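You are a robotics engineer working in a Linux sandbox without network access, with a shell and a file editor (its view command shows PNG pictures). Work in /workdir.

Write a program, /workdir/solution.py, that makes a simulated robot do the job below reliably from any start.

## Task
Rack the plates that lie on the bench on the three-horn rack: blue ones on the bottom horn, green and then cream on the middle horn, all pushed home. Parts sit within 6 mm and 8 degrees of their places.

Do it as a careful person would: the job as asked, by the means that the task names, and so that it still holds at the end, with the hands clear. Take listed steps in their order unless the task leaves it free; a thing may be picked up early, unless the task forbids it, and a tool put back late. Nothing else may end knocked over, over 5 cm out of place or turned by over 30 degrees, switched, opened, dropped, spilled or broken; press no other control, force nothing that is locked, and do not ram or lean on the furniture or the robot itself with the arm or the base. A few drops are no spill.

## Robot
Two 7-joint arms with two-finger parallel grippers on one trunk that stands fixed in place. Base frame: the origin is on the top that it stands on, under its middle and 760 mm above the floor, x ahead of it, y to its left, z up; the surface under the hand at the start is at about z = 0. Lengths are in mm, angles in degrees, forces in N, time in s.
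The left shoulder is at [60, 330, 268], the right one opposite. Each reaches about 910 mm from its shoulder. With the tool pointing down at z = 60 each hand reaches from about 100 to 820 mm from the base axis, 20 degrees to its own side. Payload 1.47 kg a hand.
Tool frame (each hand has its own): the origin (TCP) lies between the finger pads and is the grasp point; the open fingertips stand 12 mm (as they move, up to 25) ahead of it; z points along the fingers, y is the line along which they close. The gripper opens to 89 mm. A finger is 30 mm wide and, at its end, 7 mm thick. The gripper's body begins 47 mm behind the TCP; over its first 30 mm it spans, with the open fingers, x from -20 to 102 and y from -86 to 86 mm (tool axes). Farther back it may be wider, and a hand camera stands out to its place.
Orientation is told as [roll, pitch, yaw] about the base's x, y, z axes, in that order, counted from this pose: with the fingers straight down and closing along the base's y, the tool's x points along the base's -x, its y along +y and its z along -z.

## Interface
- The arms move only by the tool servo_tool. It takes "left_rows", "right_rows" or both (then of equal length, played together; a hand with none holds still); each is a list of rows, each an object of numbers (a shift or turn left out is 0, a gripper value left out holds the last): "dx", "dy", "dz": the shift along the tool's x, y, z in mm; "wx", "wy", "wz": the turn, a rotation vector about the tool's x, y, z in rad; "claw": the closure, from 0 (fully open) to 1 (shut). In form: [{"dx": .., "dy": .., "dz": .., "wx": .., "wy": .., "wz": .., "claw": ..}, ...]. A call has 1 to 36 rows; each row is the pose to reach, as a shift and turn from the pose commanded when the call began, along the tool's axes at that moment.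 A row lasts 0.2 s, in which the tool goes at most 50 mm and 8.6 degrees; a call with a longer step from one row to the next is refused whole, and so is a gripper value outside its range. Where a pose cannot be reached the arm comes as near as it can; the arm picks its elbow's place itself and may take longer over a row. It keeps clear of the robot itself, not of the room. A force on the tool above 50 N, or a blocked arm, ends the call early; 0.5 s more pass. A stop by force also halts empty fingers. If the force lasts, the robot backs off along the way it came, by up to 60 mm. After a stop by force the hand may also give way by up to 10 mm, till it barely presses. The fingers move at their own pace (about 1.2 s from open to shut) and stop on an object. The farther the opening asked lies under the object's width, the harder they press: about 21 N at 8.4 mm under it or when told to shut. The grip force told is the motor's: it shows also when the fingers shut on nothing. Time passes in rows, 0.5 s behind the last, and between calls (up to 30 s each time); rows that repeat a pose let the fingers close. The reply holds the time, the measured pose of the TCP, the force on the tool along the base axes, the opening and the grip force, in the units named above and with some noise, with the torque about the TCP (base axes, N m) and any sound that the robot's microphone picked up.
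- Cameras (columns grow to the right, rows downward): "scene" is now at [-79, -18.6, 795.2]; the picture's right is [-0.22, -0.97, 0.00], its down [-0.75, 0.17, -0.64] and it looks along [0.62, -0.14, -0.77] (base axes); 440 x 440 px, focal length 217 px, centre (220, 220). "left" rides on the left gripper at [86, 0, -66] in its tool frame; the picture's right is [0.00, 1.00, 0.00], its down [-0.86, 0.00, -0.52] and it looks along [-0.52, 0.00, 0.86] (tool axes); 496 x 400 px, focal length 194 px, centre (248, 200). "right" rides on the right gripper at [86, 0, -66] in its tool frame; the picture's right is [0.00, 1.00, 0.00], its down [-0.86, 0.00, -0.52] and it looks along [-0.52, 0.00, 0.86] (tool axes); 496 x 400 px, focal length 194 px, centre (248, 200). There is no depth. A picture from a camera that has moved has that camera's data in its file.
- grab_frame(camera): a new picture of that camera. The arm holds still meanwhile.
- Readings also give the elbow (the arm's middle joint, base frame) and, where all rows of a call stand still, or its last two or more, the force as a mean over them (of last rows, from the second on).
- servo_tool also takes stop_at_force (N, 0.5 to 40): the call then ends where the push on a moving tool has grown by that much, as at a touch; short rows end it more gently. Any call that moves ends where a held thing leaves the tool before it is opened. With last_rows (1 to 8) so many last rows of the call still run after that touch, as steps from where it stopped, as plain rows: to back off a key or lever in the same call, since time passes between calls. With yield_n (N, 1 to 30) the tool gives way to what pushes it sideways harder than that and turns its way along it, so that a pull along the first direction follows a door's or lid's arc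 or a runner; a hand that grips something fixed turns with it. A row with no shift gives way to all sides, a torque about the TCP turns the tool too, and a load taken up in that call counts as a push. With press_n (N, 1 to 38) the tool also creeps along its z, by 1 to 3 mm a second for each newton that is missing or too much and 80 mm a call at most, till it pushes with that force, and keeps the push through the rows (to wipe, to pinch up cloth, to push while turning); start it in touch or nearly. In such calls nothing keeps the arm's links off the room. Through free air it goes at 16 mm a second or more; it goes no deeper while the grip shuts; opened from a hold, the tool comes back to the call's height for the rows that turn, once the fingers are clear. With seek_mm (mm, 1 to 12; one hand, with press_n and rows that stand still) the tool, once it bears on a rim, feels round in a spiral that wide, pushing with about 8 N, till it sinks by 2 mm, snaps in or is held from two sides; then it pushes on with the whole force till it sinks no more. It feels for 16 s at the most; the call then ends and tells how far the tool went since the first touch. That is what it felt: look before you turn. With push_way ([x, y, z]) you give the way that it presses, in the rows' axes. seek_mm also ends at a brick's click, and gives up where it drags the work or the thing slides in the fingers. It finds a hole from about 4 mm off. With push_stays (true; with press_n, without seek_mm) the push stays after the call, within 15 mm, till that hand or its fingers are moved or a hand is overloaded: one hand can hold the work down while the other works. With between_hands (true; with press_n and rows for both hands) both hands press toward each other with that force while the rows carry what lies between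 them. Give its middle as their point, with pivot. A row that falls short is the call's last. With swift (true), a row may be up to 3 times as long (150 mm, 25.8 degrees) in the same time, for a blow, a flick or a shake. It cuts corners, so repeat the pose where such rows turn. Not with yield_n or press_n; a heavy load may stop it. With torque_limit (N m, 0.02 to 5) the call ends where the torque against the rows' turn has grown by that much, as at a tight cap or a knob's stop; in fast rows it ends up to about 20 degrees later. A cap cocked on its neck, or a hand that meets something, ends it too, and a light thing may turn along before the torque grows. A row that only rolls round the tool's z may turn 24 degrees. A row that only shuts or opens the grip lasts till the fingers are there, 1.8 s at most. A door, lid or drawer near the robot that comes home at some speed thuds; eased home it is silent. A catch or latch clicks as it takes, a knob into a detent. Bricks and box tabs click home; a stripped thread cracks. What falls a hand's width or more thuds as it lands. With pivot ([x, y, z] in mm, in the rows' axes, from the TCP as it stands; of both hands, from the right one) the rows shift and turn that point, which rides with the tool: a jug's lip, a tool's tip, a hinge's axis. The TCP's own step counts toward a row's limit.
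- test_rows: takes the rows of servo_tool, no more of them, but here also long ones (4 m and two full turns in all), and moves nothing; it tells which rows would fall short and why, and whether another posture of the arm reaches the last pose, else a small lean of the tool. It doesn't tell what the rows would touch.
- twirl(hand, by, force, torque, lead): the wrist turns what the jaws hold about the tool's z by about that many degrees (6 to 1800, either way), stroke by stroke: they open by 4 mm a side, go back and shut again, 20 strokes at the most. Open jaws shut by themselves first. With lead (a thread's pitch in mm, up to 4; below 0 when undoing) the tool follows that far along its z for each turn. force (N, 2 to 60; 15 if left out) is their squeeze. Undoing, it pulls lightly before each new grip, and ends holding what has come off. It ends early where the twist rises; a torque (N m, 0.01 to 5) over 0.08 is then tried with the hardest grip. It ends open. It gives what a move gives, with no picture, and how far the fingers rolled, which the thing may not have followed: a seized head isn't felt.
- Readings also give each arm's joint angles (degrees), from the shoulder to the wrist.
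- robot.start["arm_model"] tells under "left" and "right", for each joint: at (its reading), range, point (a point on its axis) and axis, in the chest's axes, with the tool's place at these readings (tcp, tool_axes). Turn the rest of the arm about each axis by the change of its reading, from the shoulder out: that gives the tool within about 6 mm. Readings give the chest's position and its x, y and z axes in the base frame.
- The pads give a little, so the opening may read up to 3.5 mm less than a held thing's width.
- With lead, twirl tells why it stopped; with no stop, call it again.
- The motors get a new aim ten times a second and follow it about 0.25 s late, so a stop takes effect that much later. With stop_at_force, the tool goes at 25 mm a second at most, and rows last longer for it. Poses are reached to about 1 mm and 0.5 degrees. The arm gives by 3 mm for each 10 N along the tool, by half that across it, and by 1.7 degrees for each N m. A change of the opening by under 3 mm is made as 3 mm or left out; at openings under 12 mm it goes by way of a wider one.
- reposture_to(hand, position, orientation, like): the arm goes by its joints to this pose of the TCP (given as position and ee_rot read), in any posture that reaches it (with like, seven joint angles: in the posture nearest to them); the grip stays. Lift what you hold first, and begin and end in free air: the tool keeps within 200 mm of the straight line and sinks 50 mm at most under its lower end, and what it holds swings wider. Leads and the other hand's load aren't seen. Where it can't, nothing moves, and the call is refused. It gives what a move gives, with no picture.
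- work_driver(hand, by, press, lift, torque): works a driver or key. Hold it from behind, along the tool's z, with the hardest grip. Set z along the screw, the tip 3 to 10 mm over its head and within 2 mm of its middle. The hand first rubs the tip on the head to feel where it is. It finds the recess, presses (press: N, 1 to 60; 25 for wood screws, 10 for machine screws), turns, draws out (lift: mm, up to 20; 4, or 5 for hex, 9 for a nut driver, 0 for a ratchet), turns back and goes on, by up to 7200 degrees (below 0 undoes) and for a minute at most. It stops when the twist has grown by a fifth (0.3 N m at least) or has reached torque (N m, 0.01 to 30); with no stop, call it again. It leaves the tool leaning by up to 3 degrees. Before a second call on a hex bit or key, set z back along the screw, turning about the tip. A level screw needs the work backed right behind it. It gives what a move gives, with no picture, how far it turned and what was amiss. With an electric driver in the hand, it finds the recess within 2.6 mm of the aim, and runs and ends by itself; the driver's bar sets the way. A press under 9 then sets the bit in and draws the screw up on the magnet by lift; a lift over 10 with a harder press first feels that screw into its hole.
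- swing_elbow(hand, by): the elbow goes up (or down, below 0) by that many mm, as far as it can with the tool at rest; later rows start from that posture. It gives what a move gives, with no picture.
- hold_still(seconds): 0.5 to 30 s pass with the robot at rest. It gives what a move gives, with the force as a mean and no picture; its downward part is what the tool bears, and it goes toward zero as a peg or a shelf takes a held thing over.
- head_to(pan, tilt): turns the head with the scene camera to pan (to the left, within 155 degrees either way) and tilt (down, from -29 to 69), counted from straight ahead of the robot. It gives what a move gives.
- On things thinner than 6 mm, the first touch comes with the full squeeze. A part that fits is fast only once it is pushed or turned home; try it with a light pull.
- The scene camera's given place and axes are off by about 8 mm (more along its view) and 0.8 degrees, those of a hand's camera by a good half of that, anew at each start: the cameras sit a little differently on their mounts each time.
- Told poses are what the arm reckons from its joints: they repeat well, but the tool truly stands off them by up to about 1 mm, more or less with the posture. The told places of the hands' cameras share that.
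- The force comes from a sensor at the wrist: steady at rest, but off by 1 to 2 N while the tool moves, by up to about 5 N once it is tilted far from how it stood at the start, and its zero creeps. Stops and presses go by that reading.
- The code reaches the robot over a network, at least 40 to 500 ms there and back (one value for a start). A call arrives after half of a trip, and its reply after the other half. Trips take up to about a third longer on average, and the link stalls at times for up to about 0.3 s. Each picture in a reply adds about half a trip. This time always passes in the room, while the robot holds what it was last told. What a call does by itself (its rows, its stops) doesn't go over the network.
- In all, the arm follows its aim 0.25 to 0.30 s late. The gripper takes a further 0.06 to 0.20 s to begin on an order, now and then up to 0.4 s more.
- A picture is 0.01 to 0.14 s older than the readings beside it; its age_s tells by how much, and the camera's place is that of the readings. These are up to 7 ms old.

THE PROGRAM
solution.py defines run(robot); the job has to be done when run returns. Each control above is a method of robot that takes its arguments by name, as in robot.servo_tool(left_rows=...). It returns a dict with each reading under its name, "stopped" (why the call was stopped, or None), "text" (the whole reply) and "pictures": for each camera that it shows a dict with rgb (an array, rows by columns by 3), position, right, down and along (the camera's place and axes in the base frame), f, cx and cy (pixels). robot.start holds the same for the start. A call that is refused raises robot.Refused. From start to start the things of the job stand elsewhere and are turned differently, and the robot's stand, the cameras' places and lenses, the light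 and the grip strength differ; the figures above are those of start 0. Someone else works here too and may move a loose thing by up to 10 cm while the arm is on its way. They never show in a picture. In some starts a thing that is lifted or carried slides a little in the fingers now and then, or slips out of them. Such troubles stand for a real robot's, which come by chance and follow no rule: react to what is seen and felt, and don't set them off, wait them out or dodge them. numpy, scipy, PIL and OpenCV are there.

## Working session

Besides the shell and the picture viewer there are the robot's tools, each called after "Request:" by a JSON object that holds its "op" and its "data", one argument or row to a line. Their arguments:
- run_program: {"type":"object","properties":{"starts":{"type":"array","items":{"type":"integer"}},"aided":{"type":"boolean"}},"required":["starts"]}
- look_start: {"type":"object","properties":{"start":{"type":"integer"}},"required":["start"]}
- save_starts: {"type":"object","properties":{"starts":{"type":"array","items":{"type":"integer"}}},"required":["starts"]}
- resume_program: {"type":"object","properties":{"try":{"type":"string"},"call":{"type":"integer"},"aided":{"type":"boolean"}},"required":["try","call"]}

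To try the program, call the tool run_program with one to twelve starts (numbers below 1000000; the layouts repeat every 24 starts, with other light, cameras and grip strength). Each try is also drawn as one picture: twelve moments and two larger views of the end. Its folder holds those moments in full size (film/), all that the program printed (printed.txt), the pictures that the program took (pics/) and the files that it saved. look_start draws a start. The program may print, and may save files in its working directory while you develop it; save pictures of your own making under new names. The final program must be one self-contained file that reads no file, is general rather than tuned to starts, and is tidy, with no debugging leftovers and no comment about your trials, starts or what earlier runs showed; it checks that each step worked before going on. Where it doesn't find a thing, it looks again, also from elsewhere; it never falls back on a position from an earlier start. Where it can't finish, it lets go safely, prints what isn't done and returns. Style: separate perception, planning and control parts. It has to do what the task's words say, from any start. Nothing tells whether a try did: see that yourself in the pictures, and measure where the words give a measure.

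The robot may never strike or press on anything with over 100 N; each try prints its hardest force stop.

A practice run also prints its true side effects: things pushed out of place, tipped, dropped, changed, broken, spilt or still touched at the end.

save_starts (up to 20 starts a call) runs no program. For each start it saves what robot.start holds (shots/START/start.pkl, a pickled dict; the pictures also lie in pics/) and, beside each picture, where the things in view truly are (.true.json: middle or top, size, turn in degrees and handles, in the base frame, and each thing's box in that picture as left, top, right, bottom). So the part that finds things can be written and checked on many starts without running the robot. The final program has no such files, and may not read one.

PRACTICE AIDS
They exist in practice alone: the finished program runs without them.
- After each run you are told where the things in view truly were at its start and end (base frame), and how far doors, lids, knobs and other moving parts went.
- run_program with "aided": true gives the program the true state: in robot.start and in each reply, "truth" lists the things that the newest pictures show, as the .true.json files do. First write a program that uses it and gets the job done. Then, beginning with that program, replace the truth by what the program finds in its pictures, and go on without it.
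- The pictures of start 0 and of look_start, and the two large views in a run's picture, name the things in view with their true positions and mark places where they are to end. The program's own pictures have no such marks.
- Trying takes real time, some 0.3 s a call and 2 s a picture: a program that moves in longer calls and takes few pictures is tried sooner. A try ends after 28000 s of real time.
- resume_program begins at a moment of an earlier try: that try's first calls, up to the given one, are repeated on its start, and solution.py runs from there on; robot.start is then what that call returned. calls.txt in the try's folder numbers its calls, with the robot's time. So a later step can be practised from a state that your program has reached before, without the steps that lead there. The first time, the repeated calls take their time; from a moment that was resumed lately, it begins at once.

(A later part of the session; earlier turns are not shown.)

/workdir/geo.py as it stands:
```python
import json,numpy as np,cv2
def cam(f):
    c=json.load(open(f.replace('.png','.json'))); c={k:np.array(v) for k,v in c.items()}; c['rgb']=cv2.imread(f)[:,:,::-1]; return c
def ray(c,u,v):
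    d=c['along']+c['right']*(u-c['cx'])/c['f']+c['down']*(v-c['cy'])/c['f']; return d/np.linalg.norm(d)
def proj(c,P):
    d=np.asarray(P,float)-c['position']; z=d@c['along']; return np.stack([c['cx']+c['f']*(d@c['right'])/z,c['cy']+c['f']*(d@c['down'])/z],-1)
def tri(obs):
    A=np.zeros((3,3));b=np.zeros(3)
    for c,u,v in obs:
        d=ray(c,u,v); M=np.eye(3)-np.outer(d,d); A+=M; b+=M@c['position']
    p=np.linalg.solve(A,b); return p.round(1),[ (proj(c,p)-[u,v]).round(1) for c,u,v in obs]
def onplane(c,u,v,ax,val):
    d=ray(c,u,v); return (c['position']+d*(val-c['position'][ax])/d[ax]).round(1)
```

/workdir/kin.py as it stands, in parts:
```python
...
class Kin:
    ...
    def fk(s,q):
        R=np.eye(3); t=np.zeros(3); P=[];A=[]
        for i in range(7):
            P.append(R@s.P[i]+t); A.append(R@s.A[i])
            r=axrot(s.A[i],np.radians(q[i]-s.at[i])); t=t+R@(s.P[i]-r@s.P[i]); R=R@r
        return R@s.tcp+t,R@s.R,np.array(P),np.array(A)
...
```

View /workdir/pics/a.png

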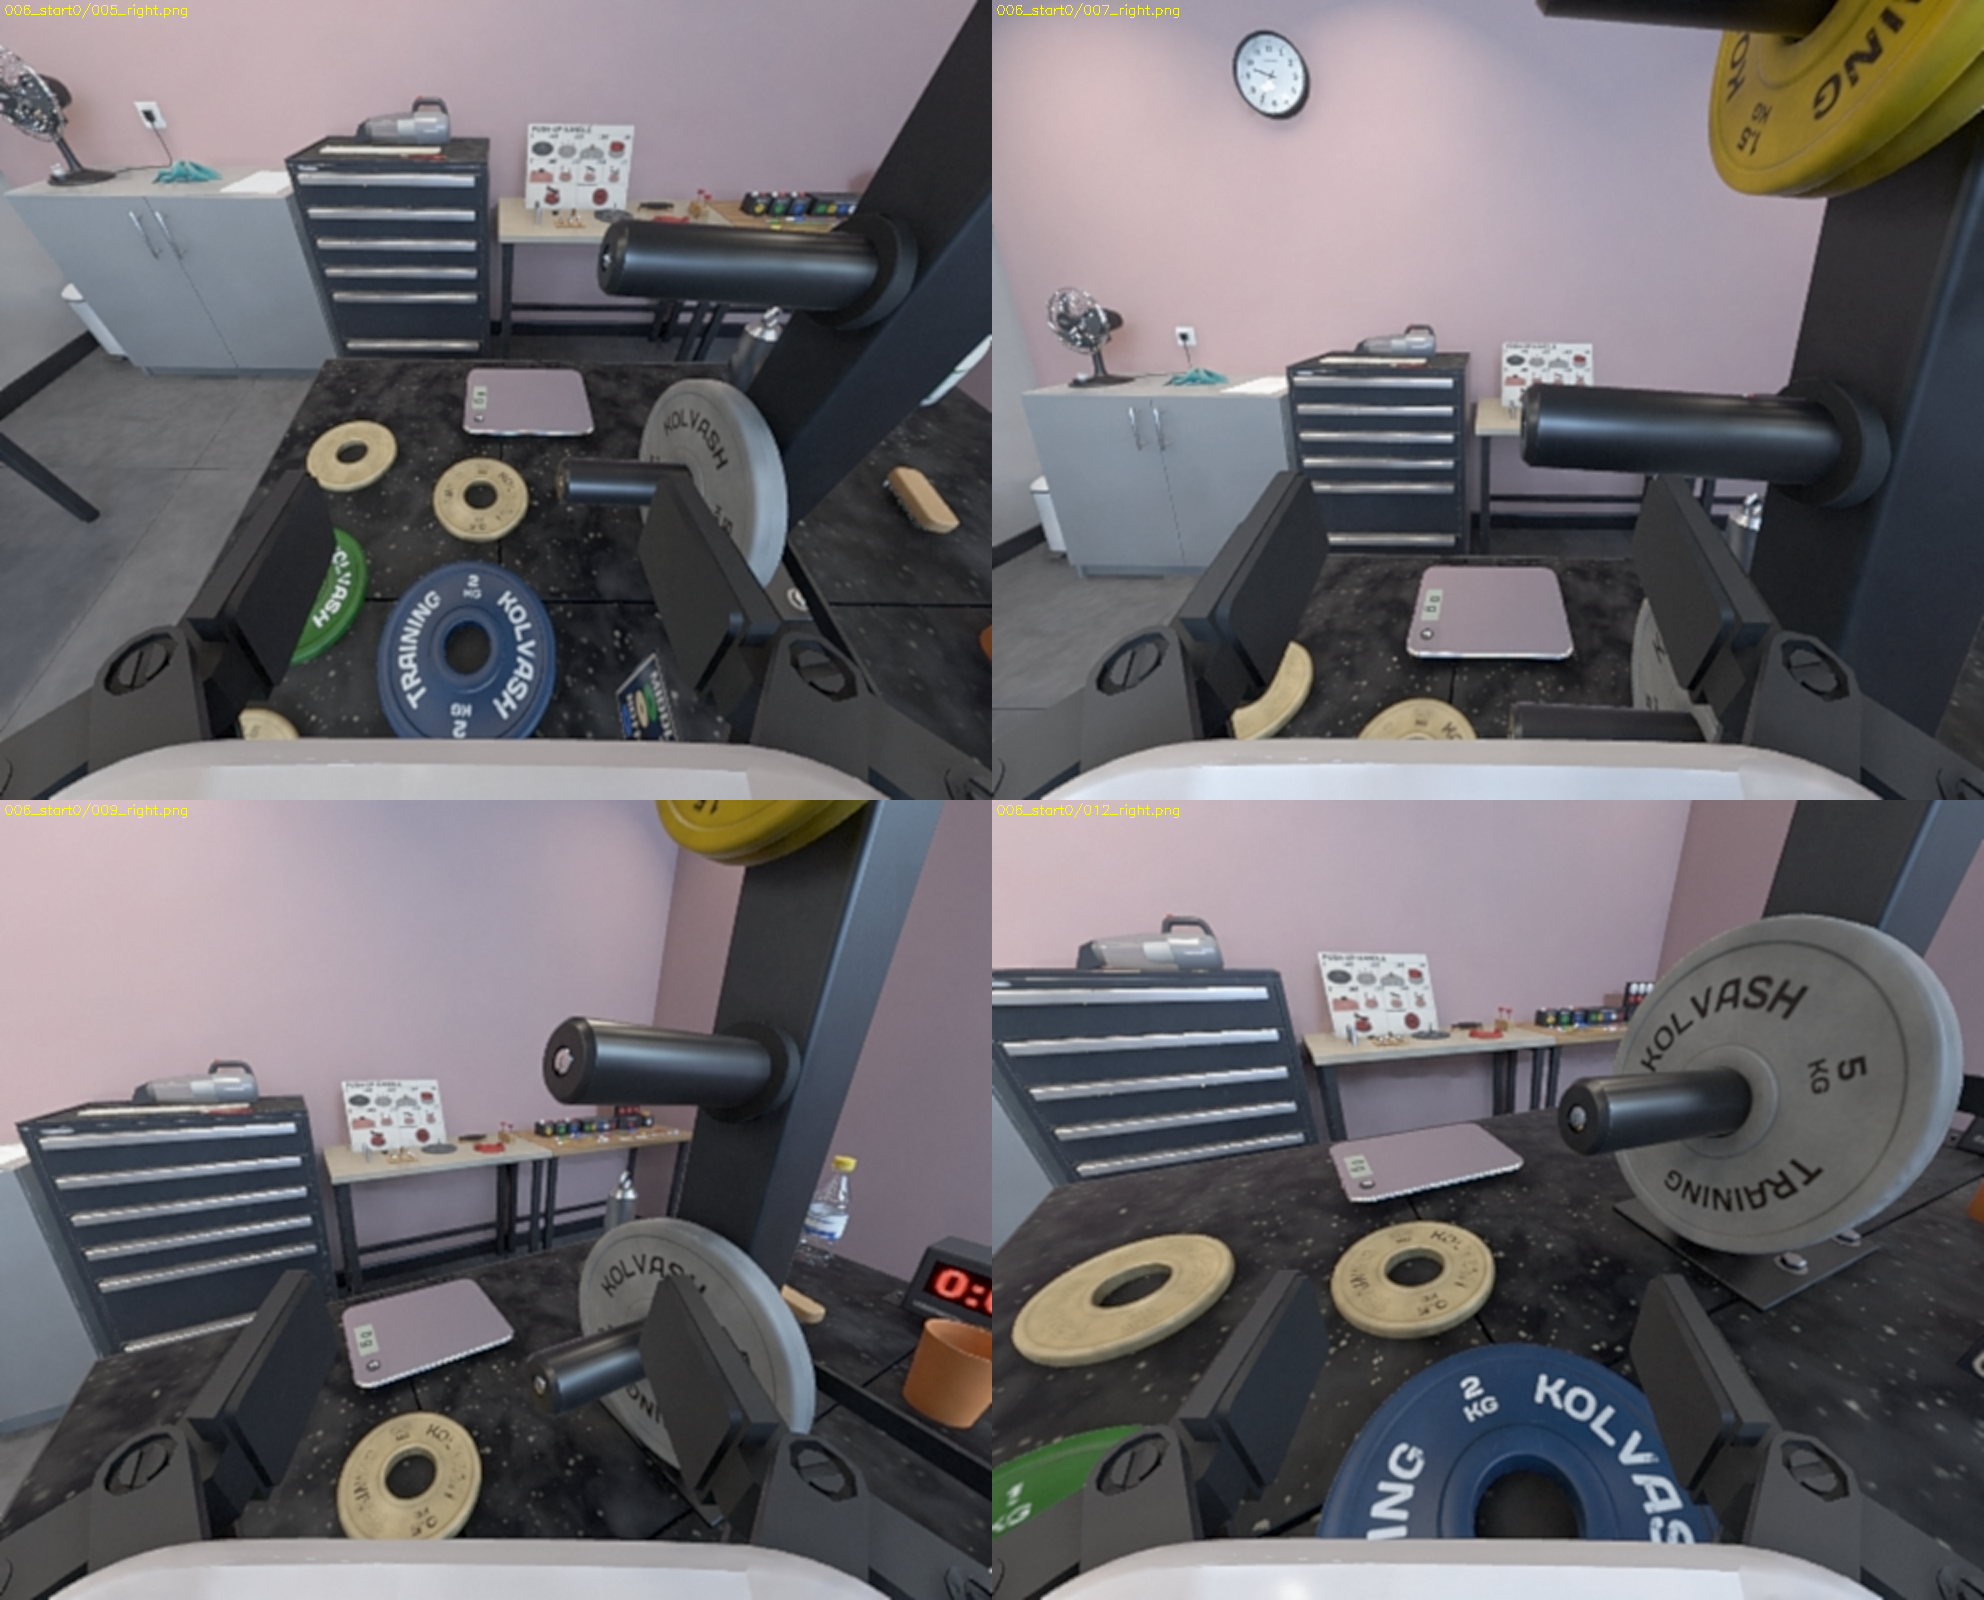

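View /workdir/pics/b.png

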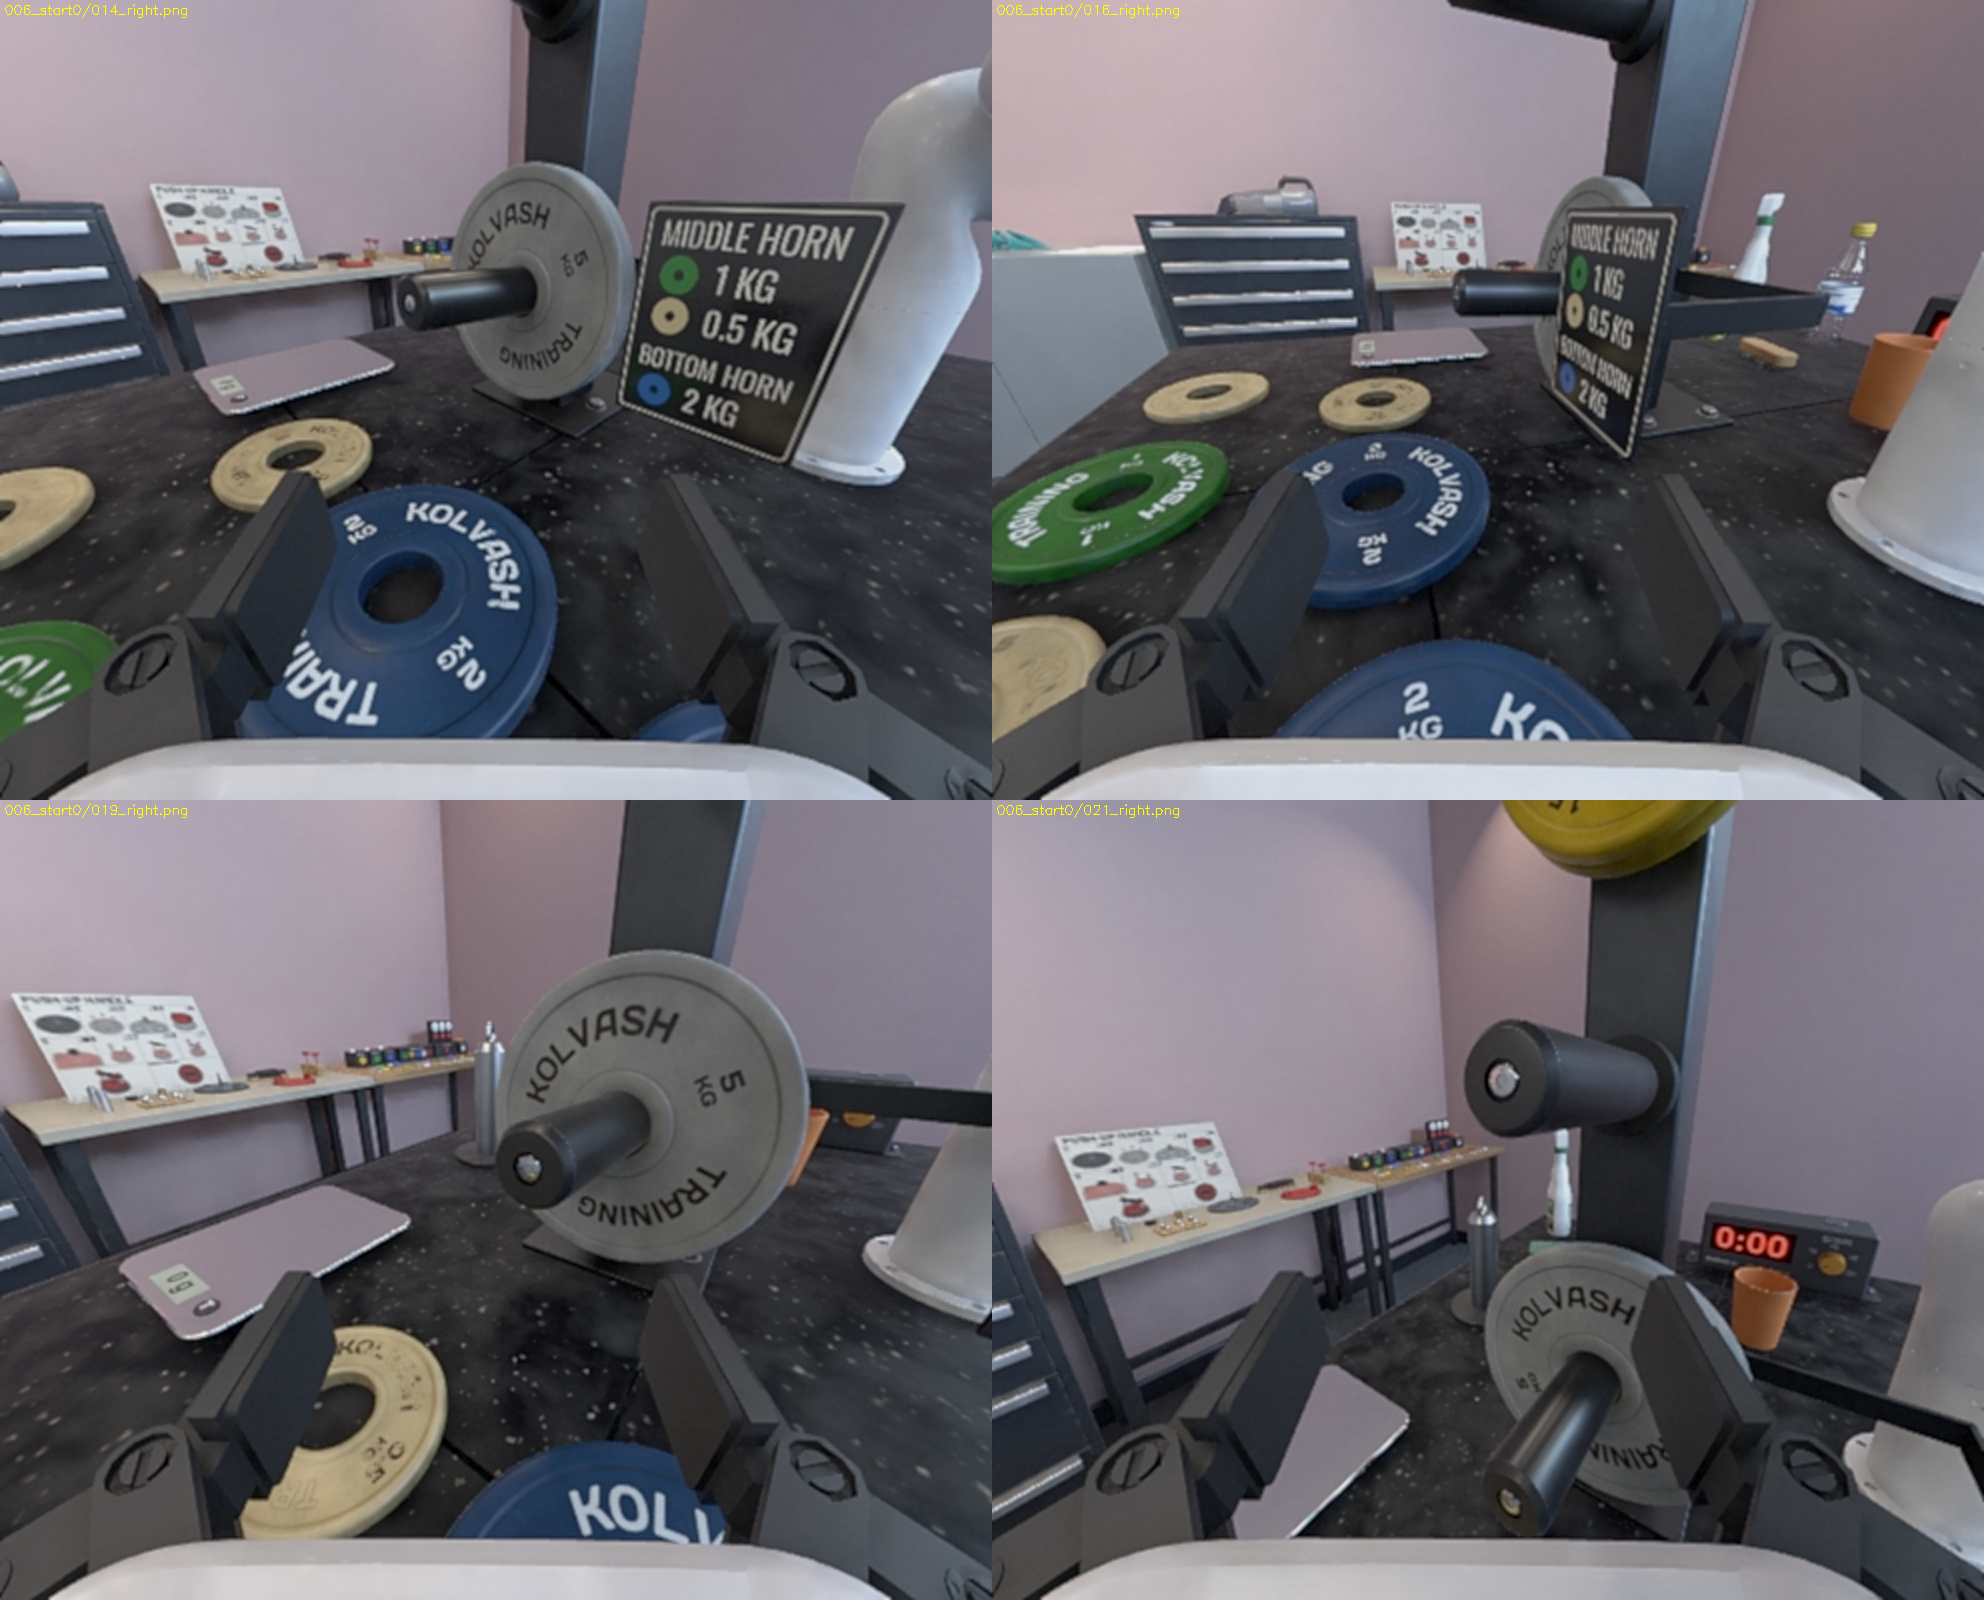

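```bash
cd /workdir; python3 - <<'E'
from geo import *
C={k:cam(f'runs/006_start0/pics/{k:03d}_right.png') for k in (5,7,9,12,14,16,19,21)}
off={5:(0,0),7:(992,0),9:(0,800),12:(992,800),14:(0,0),16:(992,0),19:(0,800),21:(992,800)}
def T(n,*o):
    print(n,*tri([(C[k],(u-off[k][0])/2,(v-off[k][1])/2) for k,u,v in o]))
T('mid tip',(5,606,260),(9,564,1061),(21,1503,1080))
T('bot tip',(9,541,1385),(12,1577,1118),(14,409,303),(19,528,1167),(21,1510,1500))
T('sign TL',(14,649,202),(16,1568,208))
T('sign TR',(14,905,205),(16,1685,205))
T('sign BR',(14,786,466),(16,1631,461))
T('sign BL',(14,617,407),(16,1553,390))
T('bracket',(16,1828,293),(21,1950,1408))
T('blue',(12,1530,1497),(14,401,588),(16,1373,493),(5,467,643))
T('cream',(12,1414,1269),(14,294,455),(16,1375,399),(5,481,494),(9,411,1472))
for k,u,v in [(7,1526,387),(7,1526,464),(7,1830,402),(7,1830,480)]: print(onplane(C[k],(u-off[k][0])/2,(v-off[k][1])/2,1,-600))
for k in (5,12):
  for u,v in {5:[(466,369),(580,369),(594,434),(464,434),(326,360),(215,560)],12:[(1330,1143),(1490,1123),(1523,1163),(1343,1202)]}[k]: print('scale/edge',onplane(C[k],(u-off[k][0])/2,(v-off[k][1])/2,2,10))
E
```

```text
mid tip [ 378.5 -598.7  396.9] [array([ 0.1, -0.8]), array([-0.5,  0.5]), array([1. , 0.4])]
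bot tip [ 378.3 -601.2  157.9] [array([ 0.1, -0.8]), array([-0.5, -0.7]), array([-0.2,  0.7]), array([-0.2,  0.2]), array([1.2, 0.6])]
sign TL [ 350.3 -425.3  232.5] [array([ 0.1, -0.5]), array([-0. ,  0.4])]
sign TR [ 351.2 -334.8  232.2] [array([ 0.6, -1.3]), array([-0.3,  1.2])]
sign BR [ 351.1 -337.3  123.2] [array([ 0. , -0.4]), array([-0.1,  0.4])]
sign BL [ 351.4 -424.   122.3] [array([ 0.1, -0.9]), array([-0.3,  0.8])]
bracket [ 185.7 -387.   184.3] [array([-1.1,  0.9]), array([ 0.8, -0.8])]
blue [ 477.7 -485.7   19.4] [array([-2.7,  5.8]), array([-0.8, -1.5]), array([ 0.7, -0.8]), array([1.4, 0. ])]
cream [ 471.4 -676.6   17.2] [array([-0.4, -1.3]), array([0.1, 0.8]), array([-0. ,  0.1]), array([-0.2,  0.1]), array([0.6, 0.1])]
[ 378.2 -600.   417.5]
[ 377.1 -600.   371.9]
[ 209.3 -600.   409.2]
[ 198.8 -600.   362. ]
scale/edge [ 510.  -981.6   10. ]
scale/edge [ 276.9 -981.8   10. ]
scale/edge [ 282.  -801.7   10. ]
scale/edge [ 503.3 -801.6   10. ]
scale/edge [  805.8 -1012.     10. ]
scale/edge [ 809.6 -582.4   10. ]
scale/edge [  495.3 -1008.1    10. ]
scale/edge [ 243.9 -976.6   10. ]
scale/edge [ 274.7 -819.9   10. ]
scale/edge [ 506.3 -825.2   10. ]
```

```bash
cd /workdir; python3 - <<'E'
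from kin import *
import re,ast
st=pickle.load(open('shots/0/start.pkl','rb'))
K=Kin(st,'right')
def follow(q,p1,R1,W=np.ones(7)):
    p0,Ra,_,_=K.fk(q); d=Rot.from_matrix(Ra.T@R1).as_rotvec(); q=np.array(q,float)
    n=60
    for k in range(1,n+1):
        p=p0+(p1-p0)*k/n; R=Ra@Rot.from_rotvec(d*k/n).as_matrix()
        for _ in range(2):
            pp,RR,P,A=K.fk(q); e=np.r_[(p-pp)/1000,Rot.from_matrix(R@RR.T).as_rotvec()]
            J=np.vstack([np.cross(A,pp-P).T/1000,A.T])*W
            q=q+np.degrees(W*(J.T@np.linalg.solve(J@J.T+1e-6*np.eye(6),e)))
    return q
for run in ('005','006'):
    qs=[st['right_joint angles']]
    for l in open(f'runs/{run}_start0/printed.txt'):
        m=re.search(r'^(\w*) right t .* q (\[[^\]]*\])',l)
        if m:
            q=ast.literal_eval(m[2])
            if m[1]!='post' and np.abs(np.array(q)-qs[-1]).max()>8:
                p,R,_,_=K.fk(q); print(np.array(q),(follow(qs[-1],p,R)-q).round(1))
            qs.append(q)
E
```

```text
[-142.5  -43.1  124.5   77.4   35.3   77.3  162. ] [109.7  84.  -73.7   0.3 -66.8  -1.5  36.4]
[-143.5  -53.2  131.3   86.3   43.6   60.7  157.2] [-0.   0.   0.1  0.  -0.1 -0.   0. ]
[-141.5  -47.6  126.3   83.5   39.6   69.2  159.3] [ 0.2 -0.2 -0.3 -0.   0.3  0.1 -0.1]
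[-134.8  -64.2  105.7   52.1   60.2   94.3  175.6] [ -5.4   9.8  23.8   1.7 -21.4  -8.5   5.6]
[-129.7  -74.3  110.    64.9   67.    79.4  170.4] [-0.1  0.3  0.5  0.  -0.5 -0.3  0.1]
[-130.7  -69.4  105.8   61.1   64.4   87.   171.9] [-0.   0.2  0.3  0.  -0.3 -0.2  0.1]
[-74.3 -55.4  73.5 125.3  53.   82.1 157.9] [-0.9 -2.3 -0.4 -0.2  1.6  1.8 -1.1]
[-81.5 -60.   95.7 132.5  70.1  66.5 151.9] [-0.   0.1  0.   0.  -0.1 -0.1  0. ]
[-78.  -57.9  87.7 131.7  63.7  70.9 154. ] [-0.  -0.4 -0.1 -0.   0.3  0.4 -0.2]
[-84.  -60.9 100.8 132.3  73.8  63.5 150.2] [ 0.1 -0.3 -0.1 -0.   0.2  0.2 -0.1]
[-76.3 -57.1  84.1 131.2  61.1  72.7 155. ] [-0.1 -0.8 -0.2 -0.1  0.6  0.7 -0.3]
[-60.7 -21.3  48.4  92.   16.1 102.  169.1] [-0.5 -0.2  0.3 -0.   0.2  0.1 -0.2]
[ 33.7  -9.6 -13.4 144.3 -89.5 117.8 132.4] [ 0.9 -0.  -0.9 -0.  -0.1  0.1  0. ]
[ 26.1  29.1 -17.7 103.  -66.5 119.3 130.8] [-0. -0.  0. -0. -0.  0.  0.]
[ 21.   47.1 -14.3  95.8 -53.5 105.5 143.7] [-0.7 -0.1  0.9 -0.1 -0.4  0.4  0.2]
[ 23.9  66.1 -15.3  63.7 -38.4 131.3 138.6] [-0.6 -0.1  1.  -0.1 -0.5  0.3  0.4]
[ 41.8  47.9  -7.5  96.7 -43.9 119.7 151.7] [-1.  -0.1  1.2 -0.1 -0.4  0.5  0.4]
[  9.3  66.1 -22.   67.6 -41.8 122.  134.3] [ 0.6  0.2 -1.   0.1  0.6 -0.4 -0.4]
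[ 15.3  45.5 -27.9  83.8 -57.6 127.7 124.3] [ 0.2  0.1 -0.3  0.   0.1 -0.1 -0.1]
```

```bash
cd /workdir; mkdir -p src; cat > /tmp/ov.py <<'E'
import sys; sys.path.insert(0,'/workdir')
from kin import *; from geo import *
def balls(K,q):
    p,R,P,A=K.fk(q); up=(P[2]-P[0])/293; fw=A[4]*np.sign(A[4]@(P[4]-P[3])); z=R[:,2]
    L=[]
    for s in(-1,1):
        c=(255,0,0) if s>0 else (0,0,255)
        L+=[(P[0]+s*50*A[1],58,c),(P[0]+85*up+s*45*A[1],52,c),(P[3]+s*45*A[3],52,c),((P[3]+P[4]-230*fw)/2+s*30*A[3],48,c),(P[4]+s*40*A[5],45,c),(P[4]-70*fw+s*40*A[5],38,c)]
    g=(0,255,0)
    L+=[(P[0]+d*up,52,g) for d in (160,220,280)]+[(P[4]-d*fw,45,g) for d in (130,180,230)]+[(P[6]-d*z,46,g) for d in (0,50,97)]
    return L
ims=[]
for f,qs in [('runs/004_start0/pics/015_scene.png',dict(right=[36.5, 2.9, 9.4, 111.9, -47.9, 118.2, -45.4])),('runs/004_start0/pics/021_scene.png',dict(left=[44.8, -18.4, -28.7, 121.3, -9.1, 75.0, -160.4],right=[36.5, 2.9, 9.4, 111.9, -47.9, 118.2, -45.4])),('runs/004_start0/pics/019_scene.png',dict(left=[44.8, -18.4, -28.7, 121.3, -9.1, 75.0, -160.4],right=[36.5, 2.9, 9.4, 111.9, -47.9, 118.2, -45.4])),('shots/0/pics/000_scene.png',dict(left=[51.9, -5.9, 1.9, 96.9, 0.2, 89.0, -126.1],right=[-54.8, -41.6, 24.4, 111.7, 16.6, 106.6, 148.8]))]:
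    st=pickle.load(open('shots/0/start.pkl','rb')); c=cam(f); im=cv2.resize(c['rgb'][:,:,::-1],None,fx=2,fy=2)
    for h,q in qs.items():
        for p,r,col in balls(Kin(st,h),q):
            d=p-c['position']; n=d/np.linalg.norm(d); a=np.cross(n,[0,1,.3]); a/=np.linalg.norm(a); b=np.cross(n,a); t=np.linspace(0,6.3,40)[:,None]
            if d@c['along']>r+50: cv2.polylines(im,[(2*proj(c,p+r*(np.cos(t)*a+np.sin(t)*b))).astype(np.int32)],True,col,1)
    ims.append(im)
cv2.imwrite('pics/a.png',np.vstack([np.hstack(ims[:2]),np.hstack(ims[2:])]))
c=cam('shots/0/pics/000_scene.png'); print(onplane(c,212,370,2,0))
E
python3 /tmp/ov.py
```

```text
[ -8.2 -10.1   0. ]
```

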